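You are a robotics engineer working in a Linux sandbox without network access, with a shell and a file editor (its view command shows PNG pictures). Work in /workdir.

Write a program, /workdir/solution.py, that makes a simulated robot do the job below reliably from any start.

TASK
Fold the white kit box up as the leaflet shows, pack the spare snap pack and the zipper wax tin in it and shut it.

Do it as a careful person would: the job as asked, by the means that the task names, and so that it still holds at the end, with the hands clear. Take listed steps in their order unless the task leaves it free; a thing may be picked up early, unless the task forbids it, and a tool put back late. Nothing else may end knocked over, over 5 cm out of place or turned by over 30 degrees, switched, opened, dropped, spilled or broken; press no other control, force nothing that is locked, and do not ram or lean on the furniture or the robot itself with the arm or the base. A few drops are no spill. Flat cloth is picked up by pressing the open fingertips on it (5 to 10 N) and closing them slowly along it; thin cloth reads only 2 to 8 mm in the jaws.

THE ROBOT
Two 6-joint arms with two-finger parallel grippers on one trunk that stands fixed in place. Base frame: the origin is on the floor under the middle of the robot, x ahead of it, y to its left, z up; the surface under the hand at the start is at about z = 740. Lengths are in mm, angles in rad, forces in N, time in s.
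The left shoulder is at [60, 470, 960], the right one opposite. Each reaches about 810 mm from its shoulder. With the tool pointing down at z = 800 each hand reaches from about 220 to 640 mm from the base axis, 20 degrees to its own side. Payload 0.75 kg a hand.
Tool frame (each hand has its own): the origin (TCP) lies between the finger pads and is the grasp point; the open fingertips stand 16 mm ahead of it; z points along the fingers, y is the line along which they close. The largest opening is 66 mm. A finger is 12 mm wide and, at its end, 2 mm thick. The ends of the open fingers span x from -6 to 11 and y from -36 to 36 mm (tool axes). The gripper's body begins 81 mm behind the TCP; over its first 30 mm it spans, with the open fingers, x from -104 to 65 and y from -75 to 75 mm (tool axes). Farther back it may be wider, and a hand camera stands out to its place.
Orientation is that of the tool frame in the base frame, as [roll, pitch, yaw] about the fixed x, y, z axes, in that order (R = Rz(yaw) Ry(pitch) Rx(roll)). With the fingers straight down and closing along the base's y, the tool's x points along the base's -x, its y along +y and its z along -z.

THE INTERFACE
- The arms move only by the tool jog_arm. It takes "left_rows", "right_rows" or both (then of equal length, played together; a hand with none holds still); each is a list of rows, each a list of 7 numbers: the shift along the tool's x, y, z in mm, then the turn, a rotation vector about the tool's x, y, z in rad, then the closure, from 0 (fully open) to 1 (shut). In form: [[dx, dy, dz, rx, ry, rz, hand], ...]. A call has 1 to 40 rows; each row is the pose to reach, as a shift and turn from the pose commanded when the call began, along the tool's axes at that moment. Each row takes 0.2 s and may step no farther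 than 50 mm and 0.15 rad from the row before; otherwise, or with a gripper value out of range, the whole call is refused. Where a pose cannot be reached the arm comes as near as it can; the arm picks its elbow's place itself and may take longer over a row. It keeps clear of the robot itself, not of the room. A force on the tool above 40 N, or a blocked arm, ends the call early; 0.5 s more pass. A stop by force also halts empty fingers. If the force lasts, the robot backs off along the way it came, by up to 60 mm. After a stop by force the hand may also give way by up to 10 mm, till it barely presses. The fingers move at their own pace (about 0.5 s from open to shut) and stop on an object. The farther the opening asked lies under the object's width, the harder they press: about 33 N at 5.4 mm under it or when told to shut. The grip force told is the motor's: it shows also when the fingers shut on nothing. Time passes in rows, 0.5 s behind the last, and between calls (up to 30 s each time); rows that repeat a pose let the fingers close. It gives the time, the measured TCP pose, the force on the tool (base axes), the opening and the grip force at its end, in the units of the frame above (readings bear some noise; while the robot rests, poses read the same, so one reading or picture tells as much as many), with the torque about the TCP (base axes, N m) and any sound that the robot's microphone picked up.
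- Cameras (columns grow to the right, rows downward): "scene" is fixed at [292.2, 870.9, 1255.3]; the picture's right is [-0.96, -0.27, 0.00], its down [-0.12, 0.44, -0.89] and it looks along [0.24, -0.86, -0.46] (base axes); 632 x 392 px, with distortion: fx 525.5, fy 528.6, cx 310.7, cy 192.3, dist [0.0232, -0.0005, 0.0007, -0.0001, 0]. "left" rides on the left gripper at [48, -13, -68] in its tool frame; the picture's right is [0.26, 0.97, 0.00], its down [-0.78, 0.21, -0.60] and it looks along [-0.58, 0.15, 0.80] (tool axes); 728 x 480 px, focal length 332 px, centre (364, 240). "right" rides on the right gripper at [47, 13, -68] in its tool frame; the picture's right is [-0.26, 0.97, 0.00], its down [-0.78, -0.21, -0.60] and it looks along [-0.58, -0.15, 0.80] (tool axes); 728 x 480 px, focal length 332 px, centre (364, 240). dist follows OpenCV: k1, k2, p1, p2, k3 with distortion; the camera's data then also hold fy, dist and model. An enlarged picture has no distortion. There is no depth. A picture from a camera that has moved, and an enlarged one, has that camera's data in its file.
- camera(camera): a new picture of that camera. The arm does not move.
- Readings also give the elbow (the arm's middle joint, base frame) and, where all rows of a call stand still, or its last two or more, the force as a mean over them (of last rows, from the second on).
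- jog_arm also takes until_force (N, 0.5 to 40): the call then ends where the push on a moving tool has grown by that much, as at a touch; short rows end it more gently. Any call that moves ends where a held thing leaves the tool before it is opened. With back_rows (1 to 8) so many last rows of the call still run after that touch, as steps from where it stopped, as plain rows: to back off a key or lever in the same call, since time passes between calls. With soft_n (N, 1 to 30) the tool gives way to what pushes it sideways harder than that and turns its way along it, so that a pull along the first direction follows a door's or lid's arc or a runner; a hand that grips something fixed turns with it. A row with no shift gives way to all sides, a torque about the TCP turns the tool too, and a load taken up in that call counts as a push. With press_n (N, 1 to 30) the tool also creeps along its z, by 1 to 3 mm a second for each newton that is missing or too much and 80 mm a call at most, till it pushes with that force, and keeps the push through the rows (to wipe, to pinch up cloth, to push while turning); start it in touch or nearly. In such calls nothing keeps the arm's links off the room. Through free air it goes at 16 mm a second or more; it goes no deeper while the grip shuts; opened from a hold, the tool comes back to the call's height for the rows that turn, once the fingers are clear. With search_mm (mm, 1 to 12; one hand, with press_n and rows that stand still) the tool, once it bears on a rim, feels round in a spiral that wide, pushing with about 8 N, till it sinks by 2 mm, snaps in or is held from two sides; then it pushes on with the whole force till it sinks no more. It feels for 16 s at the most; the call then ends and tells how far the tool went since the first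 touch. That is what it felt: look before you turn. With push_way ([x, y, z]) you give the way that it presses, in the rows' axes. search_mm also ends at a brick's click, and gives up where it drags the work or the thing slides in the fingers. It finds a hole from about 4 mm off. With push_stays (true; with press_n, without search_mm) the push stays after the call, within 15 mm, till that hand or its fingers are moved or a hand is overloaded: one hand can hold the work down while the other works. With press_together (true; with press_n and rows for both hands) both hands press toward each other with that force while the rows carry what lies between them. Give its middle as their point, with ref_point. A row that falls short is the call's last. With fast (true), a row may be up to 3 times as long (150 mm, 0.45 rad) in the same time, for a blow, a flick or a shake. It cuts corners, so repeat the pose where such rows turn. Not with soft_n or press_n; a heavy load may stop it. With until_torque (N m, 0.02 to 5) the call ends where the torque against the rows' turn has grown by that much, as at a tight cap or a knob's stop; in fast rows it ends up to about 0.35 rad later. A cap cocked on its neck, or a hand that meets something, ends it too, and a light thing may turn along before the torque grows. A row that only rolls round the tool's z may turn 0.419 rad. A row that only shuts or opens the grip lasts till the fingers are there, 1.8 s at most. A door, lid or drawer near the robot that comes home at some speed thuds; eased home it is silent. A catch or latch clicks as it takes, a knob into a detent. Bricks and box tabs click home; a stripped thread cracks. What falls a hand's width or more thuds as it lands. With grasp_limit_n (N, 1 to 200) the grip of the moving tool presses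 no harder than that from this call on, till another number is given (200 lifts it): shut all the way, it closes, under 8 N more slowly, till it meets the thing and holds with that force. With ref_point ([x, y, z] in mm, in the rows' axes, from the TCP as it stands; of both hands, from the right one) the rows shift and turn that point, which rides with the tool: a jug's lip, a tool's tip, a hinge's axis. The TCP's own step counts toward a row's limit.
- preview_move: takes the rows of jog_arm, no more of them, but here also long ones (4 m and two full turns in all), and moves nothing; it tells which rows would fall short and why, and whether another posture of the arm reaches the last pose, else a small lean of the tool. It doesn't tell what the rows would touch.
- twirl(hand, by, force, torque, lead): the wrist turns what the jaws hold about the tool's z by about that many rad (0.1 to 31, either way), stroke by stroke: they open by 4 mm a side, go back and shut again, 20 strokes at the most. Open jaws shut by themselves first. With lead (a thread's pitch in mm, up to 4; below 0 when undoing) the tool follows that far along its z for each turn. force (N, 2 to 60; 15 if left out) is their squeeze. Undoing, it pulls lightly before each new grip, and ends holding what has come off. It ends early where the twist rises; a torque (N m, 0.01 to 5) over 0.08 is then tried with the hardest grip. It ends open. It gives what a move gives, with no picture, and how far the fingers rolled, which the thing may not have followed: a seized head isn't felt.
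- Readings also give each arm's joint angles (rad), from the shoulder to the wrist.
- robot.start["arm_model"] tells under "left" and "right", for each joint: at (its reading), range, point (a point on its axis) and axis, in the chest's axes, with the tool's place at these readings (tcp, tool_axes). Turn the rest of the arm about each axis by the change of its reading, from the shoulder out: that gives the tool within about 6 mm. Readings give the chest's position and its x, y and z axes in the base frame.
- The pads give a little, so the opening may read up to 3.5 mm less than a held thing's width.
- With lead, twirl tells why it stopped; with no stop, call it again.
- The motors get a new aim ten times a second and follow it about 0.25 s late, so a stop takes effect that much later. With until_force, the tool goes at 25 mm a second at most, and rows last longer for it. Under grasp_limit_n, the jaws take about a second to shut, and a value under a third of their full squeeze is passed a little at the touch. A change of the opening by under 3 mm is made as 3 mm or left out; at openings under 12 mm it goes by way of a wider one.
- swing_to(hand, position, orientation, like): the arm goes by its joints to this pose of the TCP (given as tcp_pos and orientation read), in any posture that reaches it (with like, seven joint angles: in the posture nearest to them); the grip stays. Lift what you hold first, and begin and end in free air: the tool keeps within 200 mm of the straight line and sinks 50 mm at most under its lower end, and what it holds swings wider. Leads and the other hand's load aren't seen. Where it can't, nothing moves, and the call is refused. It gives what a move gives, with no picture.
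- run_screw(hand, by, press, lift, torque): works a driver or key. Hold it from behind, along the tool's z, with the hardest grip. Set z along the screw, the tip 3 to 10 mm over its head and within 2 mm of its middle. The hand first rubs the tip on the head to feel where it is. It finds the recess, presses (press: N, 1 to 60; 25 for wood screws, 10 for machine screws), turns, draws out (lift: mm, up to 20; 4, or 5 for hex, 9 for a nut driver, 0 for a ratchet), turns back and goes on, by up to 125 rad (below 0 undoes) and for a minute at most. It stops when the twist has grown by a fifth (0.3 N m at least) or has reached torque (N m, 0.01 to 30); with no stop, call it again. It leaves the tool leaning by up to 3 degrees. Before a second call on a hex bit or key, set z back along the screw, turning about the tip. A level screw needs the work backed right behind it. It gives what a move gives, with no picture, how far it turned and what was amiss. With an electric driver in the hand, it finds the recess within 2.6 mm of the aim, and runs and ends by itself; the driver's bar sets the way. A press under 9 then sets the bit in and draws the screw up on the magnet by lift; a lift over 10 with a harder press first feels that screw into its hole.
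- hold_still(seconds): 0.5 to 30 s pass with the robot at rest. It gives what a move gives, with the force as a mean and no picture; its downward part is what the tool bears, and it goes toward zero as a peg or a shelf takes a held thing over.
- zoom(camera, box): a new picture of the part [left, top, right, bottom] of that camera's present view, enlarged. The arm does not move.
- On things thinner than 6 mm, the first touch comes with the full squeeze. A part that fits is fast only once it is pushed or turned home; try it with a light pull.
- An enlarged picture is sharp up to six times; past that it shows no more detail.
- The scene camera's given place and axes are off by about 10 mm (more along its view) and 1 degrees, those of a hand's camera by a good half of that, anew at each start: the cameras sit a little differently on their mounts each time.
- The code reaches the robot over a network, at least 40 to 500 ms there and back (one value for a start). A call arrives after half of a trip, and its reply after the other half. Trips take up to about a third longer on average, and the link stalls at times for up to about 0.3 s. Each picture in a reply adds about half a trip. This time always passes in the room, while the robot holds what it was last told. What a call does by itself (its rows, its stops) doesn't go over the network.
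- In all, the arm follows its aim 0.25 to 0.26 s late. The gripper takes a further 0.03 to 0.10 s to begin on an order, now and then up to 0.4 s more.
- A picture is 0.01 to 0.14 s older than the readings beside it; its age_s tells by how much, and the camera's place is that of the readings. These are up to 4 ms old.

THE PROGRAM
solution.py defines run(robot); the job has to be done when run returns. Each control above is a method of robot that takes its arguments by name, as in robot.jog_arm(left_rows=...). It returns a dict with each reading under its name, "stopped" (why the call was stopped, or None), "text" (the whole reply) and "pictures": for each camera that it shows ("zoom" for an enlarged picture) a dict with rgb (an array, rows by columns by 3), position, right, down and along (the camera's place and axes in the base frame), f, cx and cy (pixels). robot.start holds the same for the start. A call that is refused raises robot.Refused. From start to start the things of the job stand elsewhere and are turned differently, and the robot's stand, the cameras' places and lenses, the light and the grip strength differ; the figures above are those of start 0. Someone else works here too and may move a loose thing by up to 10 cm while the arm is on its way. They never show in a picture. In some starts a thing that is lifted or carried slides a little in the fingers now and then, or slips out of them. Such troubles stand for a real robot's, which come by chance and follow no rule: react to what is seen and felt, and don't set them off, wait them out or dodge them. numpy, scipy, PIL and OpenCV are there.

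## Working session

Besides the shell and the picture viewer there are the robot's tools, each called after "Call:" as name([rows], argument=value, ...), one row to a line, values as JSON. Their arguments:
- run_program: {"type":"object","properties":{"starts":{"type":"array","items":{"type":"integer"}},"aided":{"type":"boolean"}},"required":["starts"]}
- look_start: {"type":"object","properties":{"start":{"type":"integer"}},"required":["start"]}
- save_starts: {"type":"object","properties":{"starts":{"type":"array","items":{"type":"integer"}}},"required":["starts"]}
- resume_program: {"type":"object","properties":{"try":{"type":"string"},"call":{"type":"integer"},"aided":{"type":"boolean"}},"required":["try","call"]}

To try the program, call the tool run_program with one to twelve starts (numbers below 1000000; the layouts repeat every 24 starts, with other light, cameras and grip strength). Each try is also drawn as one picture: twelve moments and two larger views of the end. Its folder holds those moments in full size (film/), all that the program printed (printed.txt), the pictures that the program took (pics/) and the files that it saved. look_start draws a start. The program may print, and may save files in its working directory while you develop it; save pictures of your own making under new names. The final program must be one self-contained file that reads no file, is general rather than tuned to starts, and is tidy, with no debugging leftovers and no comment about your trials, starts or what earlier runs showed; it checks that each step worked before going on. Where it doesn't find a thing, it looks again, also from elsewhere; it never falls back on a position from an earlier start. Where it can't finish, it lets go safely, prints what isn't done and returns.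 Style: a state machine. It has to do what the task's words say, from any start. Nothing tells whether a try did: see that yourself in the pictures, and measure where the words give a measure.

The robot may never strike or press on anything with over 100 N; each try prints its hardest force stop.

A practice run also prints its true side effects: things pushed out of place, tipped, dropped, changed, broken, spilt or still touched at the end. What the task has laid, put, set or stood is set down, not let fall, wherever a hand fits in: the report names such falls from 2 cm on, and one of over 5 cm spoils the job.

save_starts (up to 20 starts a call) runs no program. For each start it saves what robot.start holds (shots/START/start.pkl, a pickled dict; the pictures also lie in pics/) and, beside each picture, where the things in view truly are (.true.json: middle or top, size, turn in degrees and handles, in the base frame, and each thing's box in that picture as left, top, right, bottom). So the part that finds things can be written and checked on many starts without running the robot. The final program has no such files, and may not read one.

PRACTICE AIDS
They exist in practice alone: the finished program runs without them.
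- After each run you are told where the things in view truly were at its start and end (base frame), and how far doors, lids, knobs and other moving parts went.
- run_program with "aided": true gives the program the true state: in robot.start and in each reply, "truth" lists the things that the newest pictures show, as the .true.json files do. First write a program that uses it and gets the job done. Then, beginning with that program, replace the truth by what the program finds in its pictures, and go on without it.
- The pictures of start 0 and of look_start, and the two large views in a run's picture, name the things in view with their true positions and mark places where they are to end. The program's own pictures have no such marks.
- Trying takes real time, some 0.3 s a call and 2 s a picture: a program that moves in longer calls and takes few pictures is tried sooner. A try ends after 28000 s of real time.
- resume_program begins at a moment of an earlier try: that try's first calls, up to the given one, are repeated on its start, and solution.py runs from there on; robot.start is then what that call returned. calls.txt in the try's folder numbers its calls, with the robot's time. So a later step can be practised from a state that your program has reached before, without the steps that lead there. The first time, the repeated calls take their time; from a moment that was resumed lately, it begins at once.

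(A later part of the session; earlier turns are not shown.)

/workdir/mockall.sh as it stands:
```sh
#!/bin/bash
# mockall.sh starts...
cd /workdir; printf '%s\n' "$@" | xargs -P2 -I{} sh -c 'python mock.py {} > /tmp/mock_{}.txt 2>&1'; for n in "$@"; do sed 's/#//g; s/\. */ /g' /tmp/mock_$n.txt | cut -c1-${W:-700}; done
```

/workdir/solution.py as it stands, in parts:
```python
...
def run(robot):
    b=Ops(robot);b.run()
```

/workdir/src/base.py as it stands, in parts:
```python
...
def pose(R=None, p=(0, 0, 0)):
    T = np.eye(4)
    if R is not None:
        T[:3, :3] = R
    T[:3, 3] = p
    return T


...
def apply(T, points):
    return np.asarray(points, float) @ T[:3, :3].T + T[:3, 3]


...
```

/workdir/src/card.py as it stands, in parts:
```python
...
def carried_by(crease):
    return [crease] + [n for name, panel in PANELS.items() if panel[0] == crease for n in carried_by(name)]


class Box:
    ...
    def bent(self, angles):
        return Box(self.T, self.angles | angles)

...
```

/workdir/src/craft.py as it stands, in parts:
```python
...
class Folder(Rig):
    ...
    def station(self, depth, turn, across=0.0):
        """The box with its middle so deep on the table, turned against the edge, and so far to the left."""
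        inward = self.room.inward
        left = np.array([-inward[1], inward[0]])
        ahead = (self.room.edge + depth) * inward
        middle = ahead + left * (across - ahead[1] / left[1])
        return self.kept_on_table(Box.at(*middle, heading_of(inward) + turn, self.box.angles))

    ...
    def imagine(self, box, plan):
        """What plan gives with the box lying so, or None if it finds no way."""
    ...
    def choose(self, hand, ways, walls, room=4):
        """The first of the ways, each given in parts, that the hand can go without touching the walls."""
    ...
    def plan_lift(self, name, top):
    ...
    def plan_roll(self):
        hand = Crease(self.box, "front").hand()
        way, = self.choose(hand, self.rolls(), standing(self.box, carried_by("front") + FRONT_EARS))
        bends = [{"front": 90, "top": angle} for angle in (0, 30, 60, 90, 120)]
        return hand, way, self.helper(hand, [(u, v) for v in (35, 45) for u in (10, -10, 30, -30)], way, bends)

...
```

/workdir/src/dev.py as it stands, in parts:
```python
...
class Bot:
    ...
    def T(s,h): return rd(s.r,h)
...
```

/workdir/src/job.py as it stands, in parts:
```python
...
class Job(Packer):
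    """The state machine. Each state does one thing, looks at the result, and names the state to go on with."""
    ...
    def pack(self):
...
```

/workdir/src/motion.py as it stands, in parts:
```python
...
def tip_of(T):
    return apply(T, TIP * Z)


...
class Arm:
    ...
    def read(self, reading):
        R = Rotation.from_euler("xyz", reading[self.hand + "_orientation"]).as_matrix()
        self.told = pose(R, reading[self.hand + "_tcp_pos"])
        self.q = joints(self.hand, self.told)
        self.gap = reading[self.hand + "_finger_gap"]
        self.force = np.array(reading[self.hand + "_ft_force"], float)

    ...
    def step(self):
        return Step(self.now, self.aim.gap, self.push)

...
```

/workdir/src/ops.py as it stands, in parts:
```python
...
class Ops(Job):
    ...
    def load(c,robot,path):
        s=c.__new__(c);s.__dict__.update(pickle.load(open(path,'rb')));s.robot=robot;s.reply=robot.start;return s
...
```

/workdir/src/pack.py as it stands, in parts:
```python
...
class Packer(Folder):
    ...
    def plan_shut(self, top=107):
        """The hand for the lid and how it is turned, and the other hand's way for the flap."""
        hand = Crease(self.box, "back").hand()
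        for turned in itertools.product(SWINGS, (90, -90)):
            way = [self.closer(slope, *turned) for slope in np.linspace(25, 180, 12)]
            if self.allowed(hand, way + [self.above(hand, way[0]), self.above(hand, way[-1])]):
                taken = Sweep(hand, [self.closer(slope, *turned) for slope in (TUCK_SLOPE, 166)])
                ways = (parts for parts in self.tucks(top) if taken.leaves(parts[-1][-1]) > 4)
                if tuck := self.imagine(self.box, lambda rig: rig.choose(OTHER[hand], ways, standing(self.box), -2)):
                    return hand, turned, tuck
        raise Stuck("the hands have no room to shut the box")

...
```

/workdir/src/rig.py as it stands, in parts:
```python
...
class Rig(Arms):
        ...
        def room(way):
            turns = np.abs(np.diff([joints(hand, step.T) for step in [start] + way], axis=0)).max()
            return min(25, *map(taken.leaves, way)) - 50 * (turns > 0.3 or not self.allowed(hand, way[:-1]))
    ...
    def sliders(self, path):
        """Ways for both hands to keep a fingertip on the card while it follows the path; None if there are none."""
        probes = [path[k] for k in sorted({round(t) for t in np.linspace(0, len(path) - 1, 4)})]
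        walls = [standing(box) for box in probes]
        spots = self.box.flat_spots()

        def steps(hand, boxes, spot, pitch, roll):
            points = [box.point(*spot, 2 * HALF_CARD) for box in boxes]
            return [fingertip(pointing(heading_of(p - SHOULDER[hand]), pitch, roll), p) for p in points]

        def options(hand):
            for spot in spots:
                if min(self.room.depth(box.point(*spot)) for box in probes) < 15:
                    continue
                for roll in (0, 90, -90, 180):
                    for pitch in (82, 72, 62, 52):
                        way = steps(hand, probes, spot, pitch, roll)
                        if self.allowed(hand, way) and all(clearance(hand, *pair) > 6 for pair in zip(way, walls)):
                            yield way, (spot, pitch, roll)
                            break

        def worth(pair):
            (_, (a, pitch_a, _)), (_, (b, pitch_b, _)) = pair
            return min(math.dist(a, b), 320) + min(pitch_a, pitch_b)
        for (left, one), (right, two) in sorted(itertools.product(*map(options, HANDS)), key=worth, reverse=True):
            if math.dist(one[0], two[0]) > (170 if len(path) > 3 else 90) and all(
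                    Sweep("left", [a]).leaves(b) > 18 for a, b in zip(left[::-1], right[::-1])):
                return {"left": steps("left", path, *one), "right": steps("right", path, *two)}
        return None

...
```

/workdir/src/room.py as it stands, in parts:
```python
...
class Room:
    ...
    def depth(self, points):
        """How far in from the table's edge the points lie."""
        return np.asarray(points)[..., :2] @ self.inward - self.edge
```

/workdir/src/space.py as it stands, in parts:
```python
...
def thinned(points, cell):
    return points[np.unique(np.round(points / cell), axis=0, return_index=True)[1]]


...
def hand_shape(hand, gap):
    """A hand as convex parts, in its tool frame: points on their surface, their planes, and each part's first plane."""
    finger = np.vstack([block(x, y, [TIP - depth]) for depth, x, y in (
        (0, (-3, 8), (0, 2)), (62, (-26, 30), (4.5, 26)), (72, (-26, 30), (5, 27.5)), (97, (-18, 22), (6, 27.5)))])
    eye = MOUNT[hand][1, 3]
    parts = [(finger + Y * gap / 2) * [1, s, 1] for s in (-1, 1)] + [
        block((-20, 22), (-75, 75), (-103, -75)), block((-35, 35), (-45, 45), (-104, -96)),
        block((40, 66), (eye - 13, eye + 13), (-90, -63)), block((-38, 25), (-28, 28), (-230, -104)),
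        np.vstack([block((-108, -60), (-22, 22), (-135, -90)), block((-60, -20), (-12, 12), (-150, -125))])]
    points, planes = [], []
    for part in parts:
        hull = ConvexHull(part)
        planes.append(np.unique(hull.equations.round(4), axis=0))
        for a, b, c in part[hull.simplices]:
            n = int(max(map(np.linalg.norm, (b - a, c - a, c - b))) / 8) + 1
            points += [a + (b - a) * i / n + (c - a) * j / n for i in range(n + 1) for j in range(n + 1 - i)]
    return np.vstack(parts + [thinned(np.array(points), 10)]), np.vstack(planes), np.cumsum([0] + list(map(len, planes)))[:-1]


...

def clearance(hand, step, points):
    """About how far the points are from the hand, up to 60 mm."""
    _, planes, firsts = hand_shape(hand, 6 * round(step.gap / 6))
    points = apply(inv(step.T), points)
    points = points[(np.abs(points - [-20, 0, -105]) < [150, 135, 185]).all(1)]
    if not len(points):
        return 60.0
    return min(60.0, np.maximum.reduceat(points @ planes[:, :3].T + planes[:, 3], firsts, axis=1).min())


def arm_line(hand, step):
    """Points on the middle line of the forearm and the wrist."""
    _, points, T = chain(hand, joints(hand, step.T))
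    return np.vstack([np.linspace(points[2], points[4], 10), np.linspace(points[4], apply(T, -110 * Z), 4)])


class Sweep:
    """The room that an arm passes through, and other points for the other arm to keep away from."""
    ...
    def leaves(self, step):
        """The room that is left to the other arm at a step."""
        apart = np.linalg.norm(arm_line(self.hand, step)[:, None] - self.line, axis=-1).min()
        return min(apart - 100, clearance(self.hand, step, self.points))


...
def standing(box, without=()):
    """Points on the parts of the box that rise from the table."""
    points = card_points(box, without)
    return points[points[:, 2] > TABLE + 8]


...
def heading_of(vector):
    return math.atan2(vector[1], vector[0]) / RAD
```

```bash
cd /workdir
for n in 15 0 1 3 4 7 8 10 13 18 21 22; do [ -f /tmp/mock_$n.txt ] && sed 's/#//g; s/\. */ /g' /tmp/mock_$n.txt | cut -c1-600; done; ps aux | grep mock.py | grep -v grep | awk '{print $10,$12,$13}'
```

```text
slide [305 50 ] -90 carry [307 1   0 ] 0 carry [321 1   0 ] -6 carry [441 1   0 ] 90 carry [383 3 -50 ] 20 In state lower: the hands have no room to shut the box In state lower: there is no place on the table where the hands have room for it In state lower: there is no place on the table where the hands have room for it In state lower: there is no place on the table where the hands have room for it In state lower: there is no place on the table where the hands have room for it 15 STUCK lowering the lid did not work
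slide [352 9  50 ] -90 carry [354 9   0 ] 0 carry [368 9  30 ] 0 carry [488 9   0 ] 90 carry [430 9 -50 ] 20 In state lower: the hands have no room to shut the box In state lower: there is no place on the table where the hands have room for it In state lower: there is no place on the table where the hands have room for it In state lower: there is no place on the table where the hands have room for it In state lower: there is no place on the table where the hands have room for it 0 STUCK lowering the lid did not work
slide [296 7  50 ] -95 carry [307 4  50 ] -90 carry [303 0 ] 0 carry [316 8  30 ] -6 carry [437 0 ] 90 carry [379 2 -50 ] 20 In state lower: the hands have no room to shut the box In state lower: there is no place on the table where the hands have room for it In state lower: there is no place on the table where the hands have room for it In state lower: there is no place on the table where the hands have room for it In state lower: there is no place on the table where the hands have room for it 1 STUCK lowering the lid did not work
slide [300 2  50 ] -95 carry [307 50 ] -90 carry [302 2   0 ] 0 carry [316 2  30 ] -6 carry [436 2   0 ] 90 carry [378 2 -50 ] 20 In state lower: the hands have no room to shut the box In state lower: there is no place on the table where the hands have room for it In state lower: there is no place on the table where the hands have room for it In state lower: there is no place on the table where the hands have room for it In state lower: there is no place on the table where the hands have room for it 3 STUCK lowering the lid did not work
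slide [300 8  50 ] -95 WARN call 22 {'hands': np float64(-14 0)} ['arrange', 'arrange', 'slide', 'slide', 'move'] carry [307 8  50 1] -90 carry [303 2   0 ] 0 carry [316 9  30 ] -6 carry [437 2   0 ] 90 carry [379 6 -50 ] 20 fetch spare snap pack In state pack: the spare snap pack is out of reach fetch spare snap pack In state pack: the spare snap pack is out of reach fetch spare snap pack In state pack: the spare snap pack is out of reach fetch spare snap pack In state pack: the spare snap pack is out of reach fetch spare snap pack In state pack: the spare snap pack is out of reach 4 STUCK pa
slide [299 5  50 ] -95 carry [307 7  50 1] -90 carry [302 0 ] 0 carry [315 7  30 ] -6 carry [436 0 ] 90 carry [378 4 -50 ] 20 In state lower: the hands have no room to shut the box In state lower: there is no place on the table where the hands have room for it In state lower: there is no place on the table where the hands have room for it In state lower: there is no place on the table where the hands have room for it In state lower: there is no place on the table where the hands have room for it 7 STUCK lowering the lid did not work
slide [303 9  50 ] -90 carry [305 8   0 ] 0 carry [319 8   0 ] -6 carry [439 8   0 ] 90 carry [381 6 -50 ] 20 WARN call 279 {'right back': 36} ['pack', 'transfer', 'approach', 'travel', 'move'] In state lower: the hands have no room to shut the box In state lower: there is no place on the table where the hands have room for it In state lower: there is no place on the table where the hands have room for it In state lower: there is no place on the table where the hands have room for it In state lower: there is no place on the table where the hands have room for it 8 STUCK lowering the lid did no
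slide [353 7  50 ] -90 carry [353 7  50 ] -90 carry [355 4   0 ] 0 carry [369 5  30 ] 0 carry [489 4   0 ] 90 carry [431 -50 ] 20 fetch spare snap pack In state pack: the spare snap pack is out of reach fetch spare snap pack In state pack: the spare snap pack is out of reach fetch spare snap pack In state pack: the spare snap pack is out of reach fetch spare snap pack In state pack: the spare snap pack is out of reach fetch spare snap pack In state pack: the spare snap pack is out of reach 10 STUCK packing the spare snap pack did not work
slide [338 5  50 ] -90 carry [340 7   0 ] 0 carry [354 7   0 ] -6 carry [474 7   0 ] 90 carry [416 8 -50 ] 20 fetch spare snap pack In state pack: the spare snap pack is out of reach fetch spare snap pack In state pack: the spare snap pack is out of reach fetch spare snap pack In state pack: the spare snap pack is out of reach fetch spare snap pack In state pack: the spare snap pack is out of reach fetch spare snap pack In state pack: the spare snap pack is out of reach 18 STUCK packing the spare snap pack did not work
slide [352 1  50 ] -90 carry [354 3  19 9] 0 carry [368 2  30 ] 0 carry [488 4   0 ] 90 carry [430 6 -50 ] 20 fetch zipper wax tin In state pack: the zipper wax tin is out of reach fetch zipper wax tin In state pack: the zipper wax tin is out of reach fetch zipper wax tin In state pack: the zipper wax tin is out of reach fetch zipper wax tin In state pack: the zipper wax tin is out of reach fetch zipper wax tin In state pack: the zipper wax tin is out of reach 21 STUCK packing the zipper wax tin did not work
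0:00 -P2 -I{}
0:00 -c python
2:15 mock.py 13
0:00 -c python
1:00 mock.py 22
```

```bash
cd /workdir; kill -- -$(cat /tmp/bash_jobs.1000/e19d0ba5c5cd/pid) 2>/dev/null; python - <<'E'
s=open('/workdir/src/pack.py').read()
s=s.replace("rig.choose(OTHER[hand], ways, standing(self.box), -2))","rig.choose(OTHER[hand], ways, standing(self.box, carried_by(\"back\")), 0))")
open('/workdir/src/pack.py','w').write(s)
s=open('/workdir/src/rig.py').read()
s=s.replace('''                return {"left": steps("left", path, *one), "right": steps("right", path, *two)}
''','''                left, right = steps("left", path, *one), steps("right", path, *two)
                if all(Sweep("left", [a]).leaves(b) > 12 for a, b in zip(left, right)):
                    return {"left": left, "right": right}
''')
open('/workdir/src/rig.py','w').write(s)
E
cat > plan.py <<'E'
import os;os.environ['OMP_NUM_THREADS']=os.environ['OPENBLAS_NUM_THREADS']='1'
import sys,json,glob; sys.path.insert(0,'/workdir/src')
from ops import *
S=pickle.load(open('/workdir/scenes.pkl','rb'));ROOMS=pickle.load(open('/workdir/rooms.pkl','rb'))
def stage(n):
    A={}
    if n>=1: A|={('side',s):87.5 for s in(-1,1)}|{('ear',s,w):-15 for s in(-1,1) for w in(-1,1)}
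    if n>=2: A|={('ear',s,w):90 for s in(-1,1) for w in(-1,1)}
    if n>=3: A|={'front':45}
    if n>=4: A|={'front':90,'top':93,'inner':87}
    if n>=5: A|={('wing',s):97 for s in(-1,1)}
    if n>=6: A|={'flap':61}
    if n>=7: A|={'back':40}
    return A
def make(n,st=0,items=True):
    class R: start=pickle.load(open(f'/workdir/shots/{n}/start.pkl','rb'))
    b=Job(R);b.room=ROOMS[n];b.box=Box(S[n][1],stage(st))
    th={t['name']:t for t in json.load(open(glob.glob(f'/workdir/shots/{n}/pics/*scene*.true.json')[0]))['things']}
    for it in b.items:
        t=th[it.name];it.T=pose(rot(Z*t['yaw']*RAD),[*t['centre'][:2],TABLE]) if items else None
    return b
def fmap(b,plans,depths,turns,acrosses):
    for t in turns:
        print('turn',t,'across',acrosses)
        for d in depths:
            row=[]
            for a in acrosses:
                box=b.station(d,t,a);row.append(''.join(k if b.imagine(box,p) else '.' for k,p in plans.items())+('*' if abs(b.room.depth(box.T[:3,3])-d)>1 or abs(box.T[1,3]-a)>4 else ' '))
            print('  ',d,*row)
E
cat > /tmp/p1.py <<'E'
import sys; sys.path.insert(0,'/workdir')
from plan import *
b=make(int(sys.argv[1]),2,False);print(b.room.edge,b.room.back)
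def roll(r):
    r.box=r.box.bent({'front':45});return r.plan_roll()
t=time.time();fmap(b,{'F':lambda r:r.plan_lift('front',92),'R':roll},(36,46,56,66,80),(-10,0,10),(-30,10,50,90,130));print(time.time()-t)
E
python /tmp/p1.py 15 > /tmp/o1 & python /tmp/p1.py 20 > /tmp/o2; wait; paste /tmp/o1 /tmp/o2
```

```text
261.11225171438633 363.00213295047524	307.15046916034 374.9922924499882
turn -10 across (-30, 10, 50, 90, 130)	turn -10 across (-30, 10, 50, 90, 130)
   36 FR  FR  FR  FR  FR 	   36 FR  FR  FR  FR  F. 
   46 FR  FR  FR  FR  FR 	   46 FR  FR  FR  FR  F. 
   56 FR  FR  FR  FR  F. 	   56 FR  FR  FR  F.  F. 
   66 FR  FR  FR  FR  F. 	   66 FR  FR  FR  F.  F. 
   80 FR  FR  FR  FR  F. 	   80 FR  FR  FR  F.  F. 
turn 0 across (-30, 10, 50, 90, 130)	turn 0 across (-30, 10, 50, 90, 130)
   36 F.  F.  F.  F.  FR 	   36 F.  F.  F.  FR  F. 
   46 F.  F.  F.  F.  FR 	   46 F.  F.  FR  FR  F. 
   56 ..  ..  ..  ..  .R 	   56 ..  ..  .R  .R  .. 
   66 ..  ..  ..  .R  .R 	   66 ..  ..  .R  .R  .. 
   80 ..  ..  ..  .R  .. 	   80 ..  .R  .R  .R  .. 
turn 10 across (-30, 10, 50, 90, 130)	turn 10 across (-30, 10, 50, 90, 130)
   36 ..* ..* ..* ..* ..*	   36 ..* ..* ..* ..* ..*
   46 ..  ..  ..  ..  .. 	   46 ..  ..  ..  ..  .. 
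   56 ..  ..  ..  ..  .. 	   56 ..  ..  ..  ..  .. 
   66 ..  ..  ..  ..  .. 	   66 ..  ..  ..  ..  .. 
   80 ..  ..  ..  ..  .. 	   80 ..  ..  ..  ..  .. 
289.22909712791443	213.7946319580078
```

```bash
cd /workdir; cat > /tmp/p2.py <<'E'
import sys; sys.path.insert(0,'/workdir')
from plan import *
import cProfile,pstats
b=make(15,2)
def roll(r):
    r.box=r.box.bent({'front':45});return r.plan_roll()
def go():
    for a in ((46,0,10),(66,0,10),(46,-10,10)):
        for p in (lambda r:r.plan_lift('front',92),roll):
            t=time.time();print(a,bool(b.imagine(b.station(*a),p)),round(time.time()-t,2))
cProfile.run('go()','/tmp/prof');pstats.Stats('/tmp/prof').sort_stats('cumtime').print_stats(16)
E
python /tmp/p2.py | cut -c1-150 | grep -v '^$'
```

```text
(46, 0, 10) True 4.52
(46, 0, 10) False 2.23
(66, 0, 10) False 0.0
(66, 0, 10) False 2.06
(46, -10, 10) True 4.35
(46, -10, 10) True 1.93
Mon Dec 28 17:29:27 2026    /tmp/prof
         2442096 function calls (2442064 primitive calls) in 15.091 seconds
   Ordered by: cumulative time
   List reduced from 206 to 16 due to restriction <16>
   ncalls  tottime  percall  cumtime  percall filename:lineno(function)
        1    0.000    0.000   15.091   15.091 {built-in method builtins.exec}
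        1    0.000    0.000   15.091   15.091 <string>:1(<module>)
        1    0.000    0.000   15.091   15.091 /tmp/p2.py:7(go)
        6    0.000    0.000   15.083    2.514 /workdir/src/craft.py:93(imagine)
        5    0.001    0.000   14.511    2.902 /workdir/src/craft.py:160(helper)
        5    0.090    0.018   14.313    2.863 /workdir/src/rig.py:211(holder)
     4238    0.196    0.000   11.886    0.003 /workdir/src/space.py:67(leaves)
    13061    3.807    0.000   10.712    0.001 /workdir/src/space.py:42(clearance)
        3    0.000    0.000    8.862    2.954 /tmp/p2.py:9(<lambda>)
        3    0.001    0.000    8.862    2.954 /workdir/src/craft.py:211(plan_lift)
        3    0.000    0.000    6.220    2.073 /tmp/p2.py:5(roll)
        3    0.000    0.000    6.220    2.073 /workdir/src/craft.py:273(plan_roll)
     4454    5.086    0.001    5.086    0.001 {method 'reduceat' of 'numpy.ufunc' objects}
     7873    0.020    0.000    1.877    0.000 /workdir/src/rig.py:134(allowed)
     7878    0.009    0.000    1.860    0.000 {built-in method builtins.all}
    20233    0.026    0.000    1.848    0.000 /workdir/src/rig.py:135(<genexpr>)
```

```bash
cd /workdir; python - <<'E'
s=open('/workdir/src/space.py').read()
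s=s.replace('''points on their surface, their planes, and each part's first plane."""''','''points on their surface, and the planes of each."""''')
s=s.replace("planes.append(np.unique(hull.equations.round(4), axis=0))","planes.append(np.unique(hull.equations.round(4), axis=0).astype(\"f4\"))")
s=s.replace("thinned(np.array(points), 10)]), np.vstack(planes), np.cumsum([0] + list(map(len, planes)))[:-1]","thinned(np.array(points), 10)]), planes")
old=s[s.index("def clearance"):s.index("def arm_line")]
new='''def clearance(hand, step, points):
    """About how far the points are from the hand, up to 40 mm."""
    T = inv(step.T).astype("f4")
    x, y, z = points = T[:3, :3] @ points.T.astype("f4") + T[:3, 3:]
    points = points[:, (np.abs(x + 20) < 130) & (np.abs(y) < 115) & (np.abs(z + 105) < 165)]
    parts = hand_shape(hand, 6 * round(step.gap / 6))[1]
    return float(min((planes[:, :3] @ points + planes[:, 3:]).max(0).min(initial=40) for planes in parts))


'''
s=s.replace(old,new)
open('/workdir/src/space.py','w').write(s)
E
python /tmp/p2.py | cut -c1-150 | grep -v '^$' | head -20; cat > /tmp/p1.py <<'E'
import sys; sys.path.insert(0,'/workdir')
from plan import *
b=make(int(sys.argv[1]),2,False);print(b.room.edge,b.room.back)
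def desc(b,st): 
    R=inv(b.box.T)[:3,:3]@st.T[:3,:3];return f'h{heading_of(R[:,2]):.0f}p{math.asin(-R[2,2])/RAD:.0f}'
for t in (-8,-16,-24):
  for d in (50,75):
    o=[]
    for a in (-20,20,60):
        b.box=b.station(d,t,a).bent({'front':0});f=b.imagine(b.box,lambda r:r.plan_lift('front',92));b.box=b.box.bent({'front':45});r=b.imagine(b.box,lambda r:r.plan_roll())
        for p in (f,r):
            if not p: o.append('-');continue
            w=p[1] if isinstance(p[1][0],Step) else sum(p[1],[]);(h,st),=p[2].items()
            o.append(f"{desc(b,w[0])} H{apply(inv(b.box.T),tip_of(st.T))[:2].round()}{desc(b,st)} r{Sweep(p[0],w).leaves(st):.0f}")
        o.append('|')
    print(t,d,*o)
E
python /tmp/p1.py 15 > /tmp/o1 & python /tmp/p1.py 20 > /tmp/o2; wait; cat /tmp/o1 /tmp/o2
```

```text
(46, 0, 10) True 1.7
(46, 0, 10) False 1.12
(66, 0, 10) False 0.0
(66, 0, 10) False 0.78
(46, -10, 10) True 1.64
(46, -10, 10) True 0.76
Mon Dec 28 17:29:48 2026    /tmp/prof
         3033468 function calls (3033436 primitive calls) in 6.000 seconds
   Ordered by: cumulative time
   List reduced from 200 to 16 due to restriction <16>
   ncalls  tottime  percall  cumtime  percall filename:lineno(function)
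        1    0.000    0.000    6.000    6.000 {built-in method builtins.exec}
        1    0.000    0.000    6.000    6.000 <string>:1(<module>)
        1    0.000    0.000    6.000    6.000 /tmp/p2.py:7(go)
        6    0.000    0.000    5.992    0.999 /workdir/src/craft.py:93(imagine)
        5    0.001    0.000    5.396    1.079 /workdir/src/craft.py:160(helper)
        5    0.056    0.011    5.213    1.043 /workdir/src/rig.py:211(holder)
        3    0.000    0.000    3.331    1.110 /tmp/p2.py:9(<lambda>)
        3    0.000    0.000    3.331    1.110 /workdir/src/craft.py:211(plan_lift)
     4238    0.164    0.000    2.878    0.001 /workdir/src/space.py:66(leaves)
261.11225171438633 363.00213295047524
-8 50 h107p53 H[ 45. -15.]h-82p58 r11 h90p37 H[-12.  40.]h-113p42 r30 | h107p53 H[ 45. -15.]h-80p58 r11 h90p37 H[-12.  40.]h-111p42 r31 | h107p53 H[ 46. -14.]h-78p58 r12 h90p37 H[-12.  40.]h-108p42 r32 |
-8 75 h107p53 H[ 45. -15.]h-80p58 r11 h90p37 H[-12.  40.]h-111p42 r31 | h107p53 H[ 46. -14.]h-78p58 r11 h90p37 H[-12.  40.]h-108p42 r32 | h107p53 H[ 46. -14.]h-75p58 r12 h90p37 H[12. 40.]h-74p42 r34 |
-16 50 h118p43 H[ 46. -14.]h-75p58 r13 h90p37 H[12. 40.]h-73p42 r34 | h118p43 H[ 46. -15.]h-73p66 r9 h90p37 H[12. 40.]h-70p42 r32 | h118p43 H[ 2. 37.]h-39p85 r11 h102p36 H[12. 40.]h-68p42 r36 |
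-16 75 h118p43 H[-46. -14.]h-109p58 r12 h90p37 H[12. 40.]h-71p42 r32 | h118p43 H[ 2. 37.]h-40p85 r10 h90p37 H[12. 40.]h-68p42 r31 | h118p43 H[ 2. 37.]h-37p85 r11 - |
-24 50 - - | - - | - - |
-24 75 h118p43 H[-43. -14.]h-101p66 r15 - | h118p43 H[-45. -15.]h-99p66 r12 - | h118p43 H[45.  9.]h-89p75 r12 - |
307.15046916034 374.9922924499882
-8 50 h90p46 H[ 2. 37.]h-48p85 r12 h90p37 H[-12.  40.]h-109p42 r32 | h90p46 H[ 2. 37.]h-46p85 r12 h90p37 H[-11.  40.]h-106p42 r33 | h90p46 H[ 2. 37.]h-43p85 r12 h90p37 H[12. 40.]h-72p42 r33 |
-8 75 h90p46 H[ 2. 37.]h-46p85 r12 h90p37 H[-12.  40.]h-106p42 r33 | h90p46 H[ 2. 37.]h-44p85 r14 h90p37 H[12. 40.]h-72p42 r33 | h90p46 H[ 2. 37.]h-41p85 r13 h90p37 H[12. 40.]h-69p42 r32 |
-16 50 h90p46 H[ 2. 37.]h-40p85 r13 h90p37 H[12. 40.]h-69p42 r31 | h90p46 H[45.  9.]h-97p75 r20 - | h90p46 H[ 1. 32.]h-65p85 r12 - |
-16 75 h90p46 H[ 1. 32.]h-68p85 r11 - | h90p46 H[ 1. 32.]h-65p85 r14 - | h90p46 H[ 1. 32.]h-63p85 r17 - |
-24 50 h90p46 H[ 1. 32.]h-62p85 r16 - | h104p45 H[ 2. 32.]h-59p85 r13 - | h104p45 H[ 2. 33.]h-57p85 r16 - |
-24 75 h90p46 H[ 2. 32.]h-60p85 r19 - | h104p45 H[ 2. 32.]h-57p85 r16 - | h104p45 H[ 2. 33.]h-54p85 r18 - |
```

```bash
cd /workdir; ls; wc -l src/*.py
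```

```text
a1.py
a2.py
fit0.py
fit1.py
fit2.py
fit3.py
fits.pkl
geo0.py
geo1.py
keep
mean.npy
mock.py
mockall.sh
mont.py
pics
plan.py
rooms.pkl
runs
scenes.pkl
shots
solution.py
src
start0
t1.py
t10.py
t11.py
t12.py
t13.py
t14.py
t2.py
t3.py
t4.py
t5.py
t6.py
t7.py
t8.py
t9.py
top.py
    71 src/base.py
    58 src/calib.py
   131 src/card.py
   314 src/craft.py
    86 src/dev.py
    27 src/dev2.py
    40 src/dev3.py
    42 src/hand0.py
   142 src/job.py
    32 src/kin0.py
   216 src/motion.py
    91 src/ops.py
   198 src/pack.py
   305 src/rig.py
    76 src/room.py
   222 src/sight.py
   114 src/space.py
    73 src/things.py
  2238 total
```

```bash
cd /workdir; cat src/base.py src/motion.py
```

```text
import copy
import math
import numpy as np
import cv2
from scipy.spatial.transform import Rotation

X, Y, Z = np.eye(3)
RAD = math.pi / 180


class Stuck(Exception):
    """A step cannot be done, or did not work."""


class GiveUp(Exception):
    """A step has failed too often."""


def unit(v):
    v = np.asarray(v, float)
    return v / np.linalg.norm(v)


def rot(vector):
    return cv2.Rodrigues(np.asarray(vector, float))[0]


def rotvec(matrix):
    axis = np.array([matrix[2, 1] - matrix[1, 2], matrix[0, 2] - matrix[2, 0], matrix[1, 0] - matrix[0, 1]]) / 2
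    sine, cosine = np.linalg.norm(axis), (np.trace(matrix) - 1) / 2
    if cosine < -0.99:
        return Rotation.from_matrix(matrix).as_rotvec()
    return axis * (math.atan2(sine, cosine) / sine) if sine > 1e-12 else axis


def pose(R=None, p=(0, 0, 0)):
    T = np.eye(4)
    if R is not None:
        T[:3, :3] = R
    T[:3, 3] = p
    return T


def inv(T):
    return pose(T[:3, :3].T, -T[:3, :3].T @ T[:3, 3])


def apply(T, points):
    return np.asarray(points, float) @ T[:3, :3].T + T[:3, 3]


def turn_about(point, vector):
    R = rot(vector)
    return pose(R, np.asarray(point, float) - R @ np.asarray(point, float))


def blend(A, B, t):
    return pose(A[:3, :3] @ rot(t * rotvec(A[:3, :3].T @ B[:3, :3])), (1 - t) * A[:3, 3] + t * B[:3, 3])


def axes(z, x=None, y=None):
    z = unit(z)
    if x is not None:
        x = unit(np.asarray(x, float) - z * (z @ x))
        return np.column_stack([x, np.cross(z, x), z])
    y = unit(np.asarray(y, float) - z * (z @ y))
    return np.column_stack([np.cross(y, z), y, z])


def wrap(a):
    return (a + math.pi) % (2 * math.pi) - math.pi
from base import *
# ---8<---
# ---------------------------------------------------------------- arms

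HANDS = ("left", "right")
OTHER = {"left": "right", "right": "left"}
SHOULDER = {"left": np.array([60.0, 470, 960]), "right": np.array([60.0, -470, 960])}
UPPER_ARM, FOREARM, WRIST, ELBOW_OFFSET = 305.9, 300.0, 199.8, 0.1965
JOINT_LOW = np.array([-3.05, -1.7, 0.035, -3.05, -1.833, -3.05])
JOINT_HIGH = np.array([3.05, 1.222, 3.107, 3.05, 2.199, 3.05])
STIFFNESS = np.array([43, 265, 227, 10, 37, 10]) * 1000.0
TIP = 16.0
OPEN = 66.0


def joints(hand, T):
    """Joint angles that put the tool at T (elbow up), stretched out where T is too far."""
    R = T[:3, :3]
    w = T[:3, 3] - WRIST * R[:, 2] - SHOULDER[hand]
    azimuth, radius = math.atan2(w[1], w[0]), math.hypot(w[0], w[1])
    d = min(max(math.hypot(radius, w[2]), 50), UPPER_ARM + FOREARM - 1e-6)
    bend = math.acos((d * d - UPPER_ARM ** 2 - FOREARM ** 2) / (2 * UPPER_ARM * FOREARM))
    lean = math.atan2(radius, w[2]) - math.atan2(FOREARM * math.sin(bend), UPPER_ARM + FOREARM * math.cos(bend))
    M = (rot(Z * azimuth) @ rot(Y * (lean + bend))).T @ R
    return np.array([azimuth, lean - ELBOW_OFFSET, bend + ELBOW_OFFSET, math.atan2(M[1, 2], M[0, 2]),
                     math.acos(min(max(M[2, 2], -1), 1)), math.atan2(M[2, 1], -M[2, 0])])


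def chain(hand, q):
    """The axis of each joint, a point on it, and the tool's pose."""
    links = (0 * Z, rot(Y * ELBOW_OFFSET) @ Z * UPPER_ARM, FOREARM * Z, 0 * Z, 0 * Z, WRIST * Z)
    R, p, directions, points = np.eye(3), SHOULDER[hand], [], []
    for angle, axis, link in zip(q, (Z, Y, Y, Z, Y, Z), links):
        directions.append(R @ axis)
        points.append(p)
        R = R @ rot(axis * angle)
        p = p + R @ link
    return np.array(directions), np.array(points), pose(R, p)


def forward(hand, q):
    return chain(hand, q)[2]


def tip_of(T):
    return apply(T, TIP * Z)


def trailing(hand, T):
    """How far each joint trails its command by friction, when turning forward and when turning back."""
    radius = np.linalg.norm((T[:3, 3] - SHOULDER[hand])[:2])
    return (np.array([-3.5, 2, -2.5, -5, -4.5, -5]) / 1000,
            np.array([3.2, 6.7 + 0.072 * radius, 15.3, 5, 5, 5]) / 1000)


class Step:
    """A pose for the tool, with the opening of its fingers and the force that their tips are to push with."""

    def __init__(self, T, gap=None, push=(0, 0, 0)):
        self.T, self.gap, self.push = T, gap, np.array(push, float)

    def toward(self, other, t):
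        return Step(blend(self.T, other.T, t), (1 - t) * self.gap + t * other.gap, (1 - t) * self.push + t * other.push)

    def shifted(self, shift):
        return Step(pose(p=shift) @ self.T, self.gap)


class Arm:
    """Keeps track of one arm's command and leads it by the offsets, friction and softness of its joints."""

    def __init__(self, hand, reading):
        self.hand = hand
        self.offset = np.zeros(6)
        self.read(reading)
        self.aim = Step(self.told, self.gap)
        self.push = np.zeros(3)

    def read(self, reading):
        R = Rotation.from_euler("xyz", reading[self.hand + "_orientation"]).as_matrix()
        self.told = pose(R, reading[self.hand + "_tcp_pos"])
        self.q = joints(self.hand, self.told)
        self.gap = reading[self.hand + "_finger_gap"]
        self.force = np.array(reading[self.hand + "_ft_force"], float)

    @property
    def now(self):
        return forward(self.hand, self.q + self.offset)

    @property
    def tip(self):
        return tip_of(self.now)

    @property
    def step(self):
        return Step(self.now, self.aim.gap, self.push)

    def spare(self, T):
        """How far (rad) the arm is at T from its nearest limit or dead point; negative if T is out of reach."""
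        q = joints(self.hand, T)
        told = q - self.offset
        return min((told - JOINT_LOW).min() - 0.08, (JOINT_HIGH - told).min() - 0.08, min(q[4], told[4]) - 0.2,
                   min(q[2], told[2]) - ELBOW_OFFSET - 0.2)

    def loaded(self, step):
        """The joint readings that the motors have to aim at for a step, friction aside."""
        q = joints(self.hand, step.T)
        if step.push.any():
            directions, points, _ = chain(self.hand, q)
            q = q + np.cross(directions, tip_of(step.T) - points) @ step.push / STIFFNESS
        return q - self.offset

    def lead(self, steps):
        """Commands that make the tool pass through the steps."""
        last = self.loaded(self.step)
        lag = wrap(last - joints(self.hand, self.aim.T))
        self.way = np.zeros(6)
        commands = []
        for step in steps:
            q = self.loaded(step)
            change = wrap(q - last)
            moved = np.abs(change) > 0.0015
            self.way[moved] = np.sign(change[moved])
            last = np.where(moved, q, last)
            ahead, back = trailing(self.hand, step.T)
            lag = np.where(self.way > 0, ahead, np.where(self.way < 0, back, lag))
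            commands.append(Step(forward(self.hand, q - lag), step.gap))
        self.push = steps[-1].push
        return commands

    def relearn(self):
        """After a move through free air, the reading tells where the command must lie."""
        ahead, back = trailing(self.hand, self.told)
        lag = np.clip(wrap(self.q - joints(self.hand, self.aim.T)), ahead, back)
        lag = np.where(self.way > 0, ahead, np.where(self.way < 0, back, lag))
        self.aim = Step(forward(self.hand, self.q - lag), self.aim.gap)


def between(paths, mm, rad):
    """Fills in equally long lists of steps so that no hand goes farther than mm or rad at a time."""
    filled = {hand: [] for hand in paths}
    for i in range(1, len(next(iter(paths.values())))):
        count = 1
        for path in paths.values():
            a, b = path[i - 1], path[i]
            D = inv(a.T) @ b.T
            count = max(count, math.ceil(np.linalg.norm(D[:3, 3]) / mm), math.ceil(np.linalg.norm(b.push - a.push) / 4),
                        math.ceil(np.linalg.norm(rotvec(D[:3, :3])) / rad))
        for hand, path in paths.items():
            filled[hand] += [path[i - 1].toward(path[i], (k + 1) / count) for k in range(count)]
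    return filled


class Arms:
    def __init__(self, robot):
        self.robot = robot
        self.arm = {hand: Arm(hand, robot.start) for hand in HANDS}
        self.clicks = 0
        self.take(robot.start)

    def __getitem__(self, hand):
        return self.arm[hand]

    def take(self, reply):
        self.reply = reply
        self.clicks += sum(line.count("click") for line in reply.get("text", "").splitlines() if line.startswith("heard"))
        for hand, arm in self.arm.items():
            if hand + "_tcp_pos" in reply:
                arm.read(reply)
        return reply

    def send(self, commands, **options):
        """Plays commands; returns False if the robot stopped early."""
        commands = between({hand: [self[hand].aim] + path for hand, path in commands.items()}, 48, 0.145)
        for first in range(0, len(next(iter(commands.values()))), 40):
            rows = {}
            for hand, path in commands.items():
                rows[hand + "_rows"] = []
                for step in path[first:first + 40]:
                    D = inv(self[hand].aim.T) @ step.T
                    row = [*D[:3, 3], *rotvec(D[:3, :3]), np.clip(1 - step.gap / OPEN, 0, 1)]
                    rows[hand + "_rows"].append([float(value) for value in row])
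                self[hand].aim = step
            self.take(self.robot.jog_arm(**rows, **options))
            if self.reply["stopped"]:
                for hand in commands:
                    self[hand].aim, self[hand].push = Step(self[hand].told, self[hand].aim.gap), np.zeros(3)
                return False
        return True

    def move(self, speed, free=False, **paths):
        """Moves the tools through their lists of steps, at speed in mm/s; free says that they end touching nothing."""
        paths = {hand: [self[hand].step] + path for hand, path in paths.items()}
        wanted = between(paths, speed * 0.2, min(0.12, 0.02 + speed * 0.001))
        done = self.send({hand: self[hand].lead(path) for hand, path in wanted.items()})
        if done and free:
            for hand in paths:
                self[hand].relearn()
        return done

    def place(self, speed, within=1.5, **paths):
        """A move through free air that is corrected until the fingertips are read at their goal."""
        done = self.move(speed, True, **paths)
        for _ in range(2):
            paths = {hand: path[-1:] for hand, path in paths.items()
                     if np.linalg.norm(self[hand].tip - tip_of(path[-1].T)) > within}
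            if not done or not paths:
                break
            done = self.move(speed, True, **paths)
        return done

    def grip(self, hand, gap, **options):
        return self.send({hand: [Step(self[hand].aim.T, gap)]}, **options)

    def wait(self, seconds):
        self.take(self.robot.hold_still(seconds=seconds))
```

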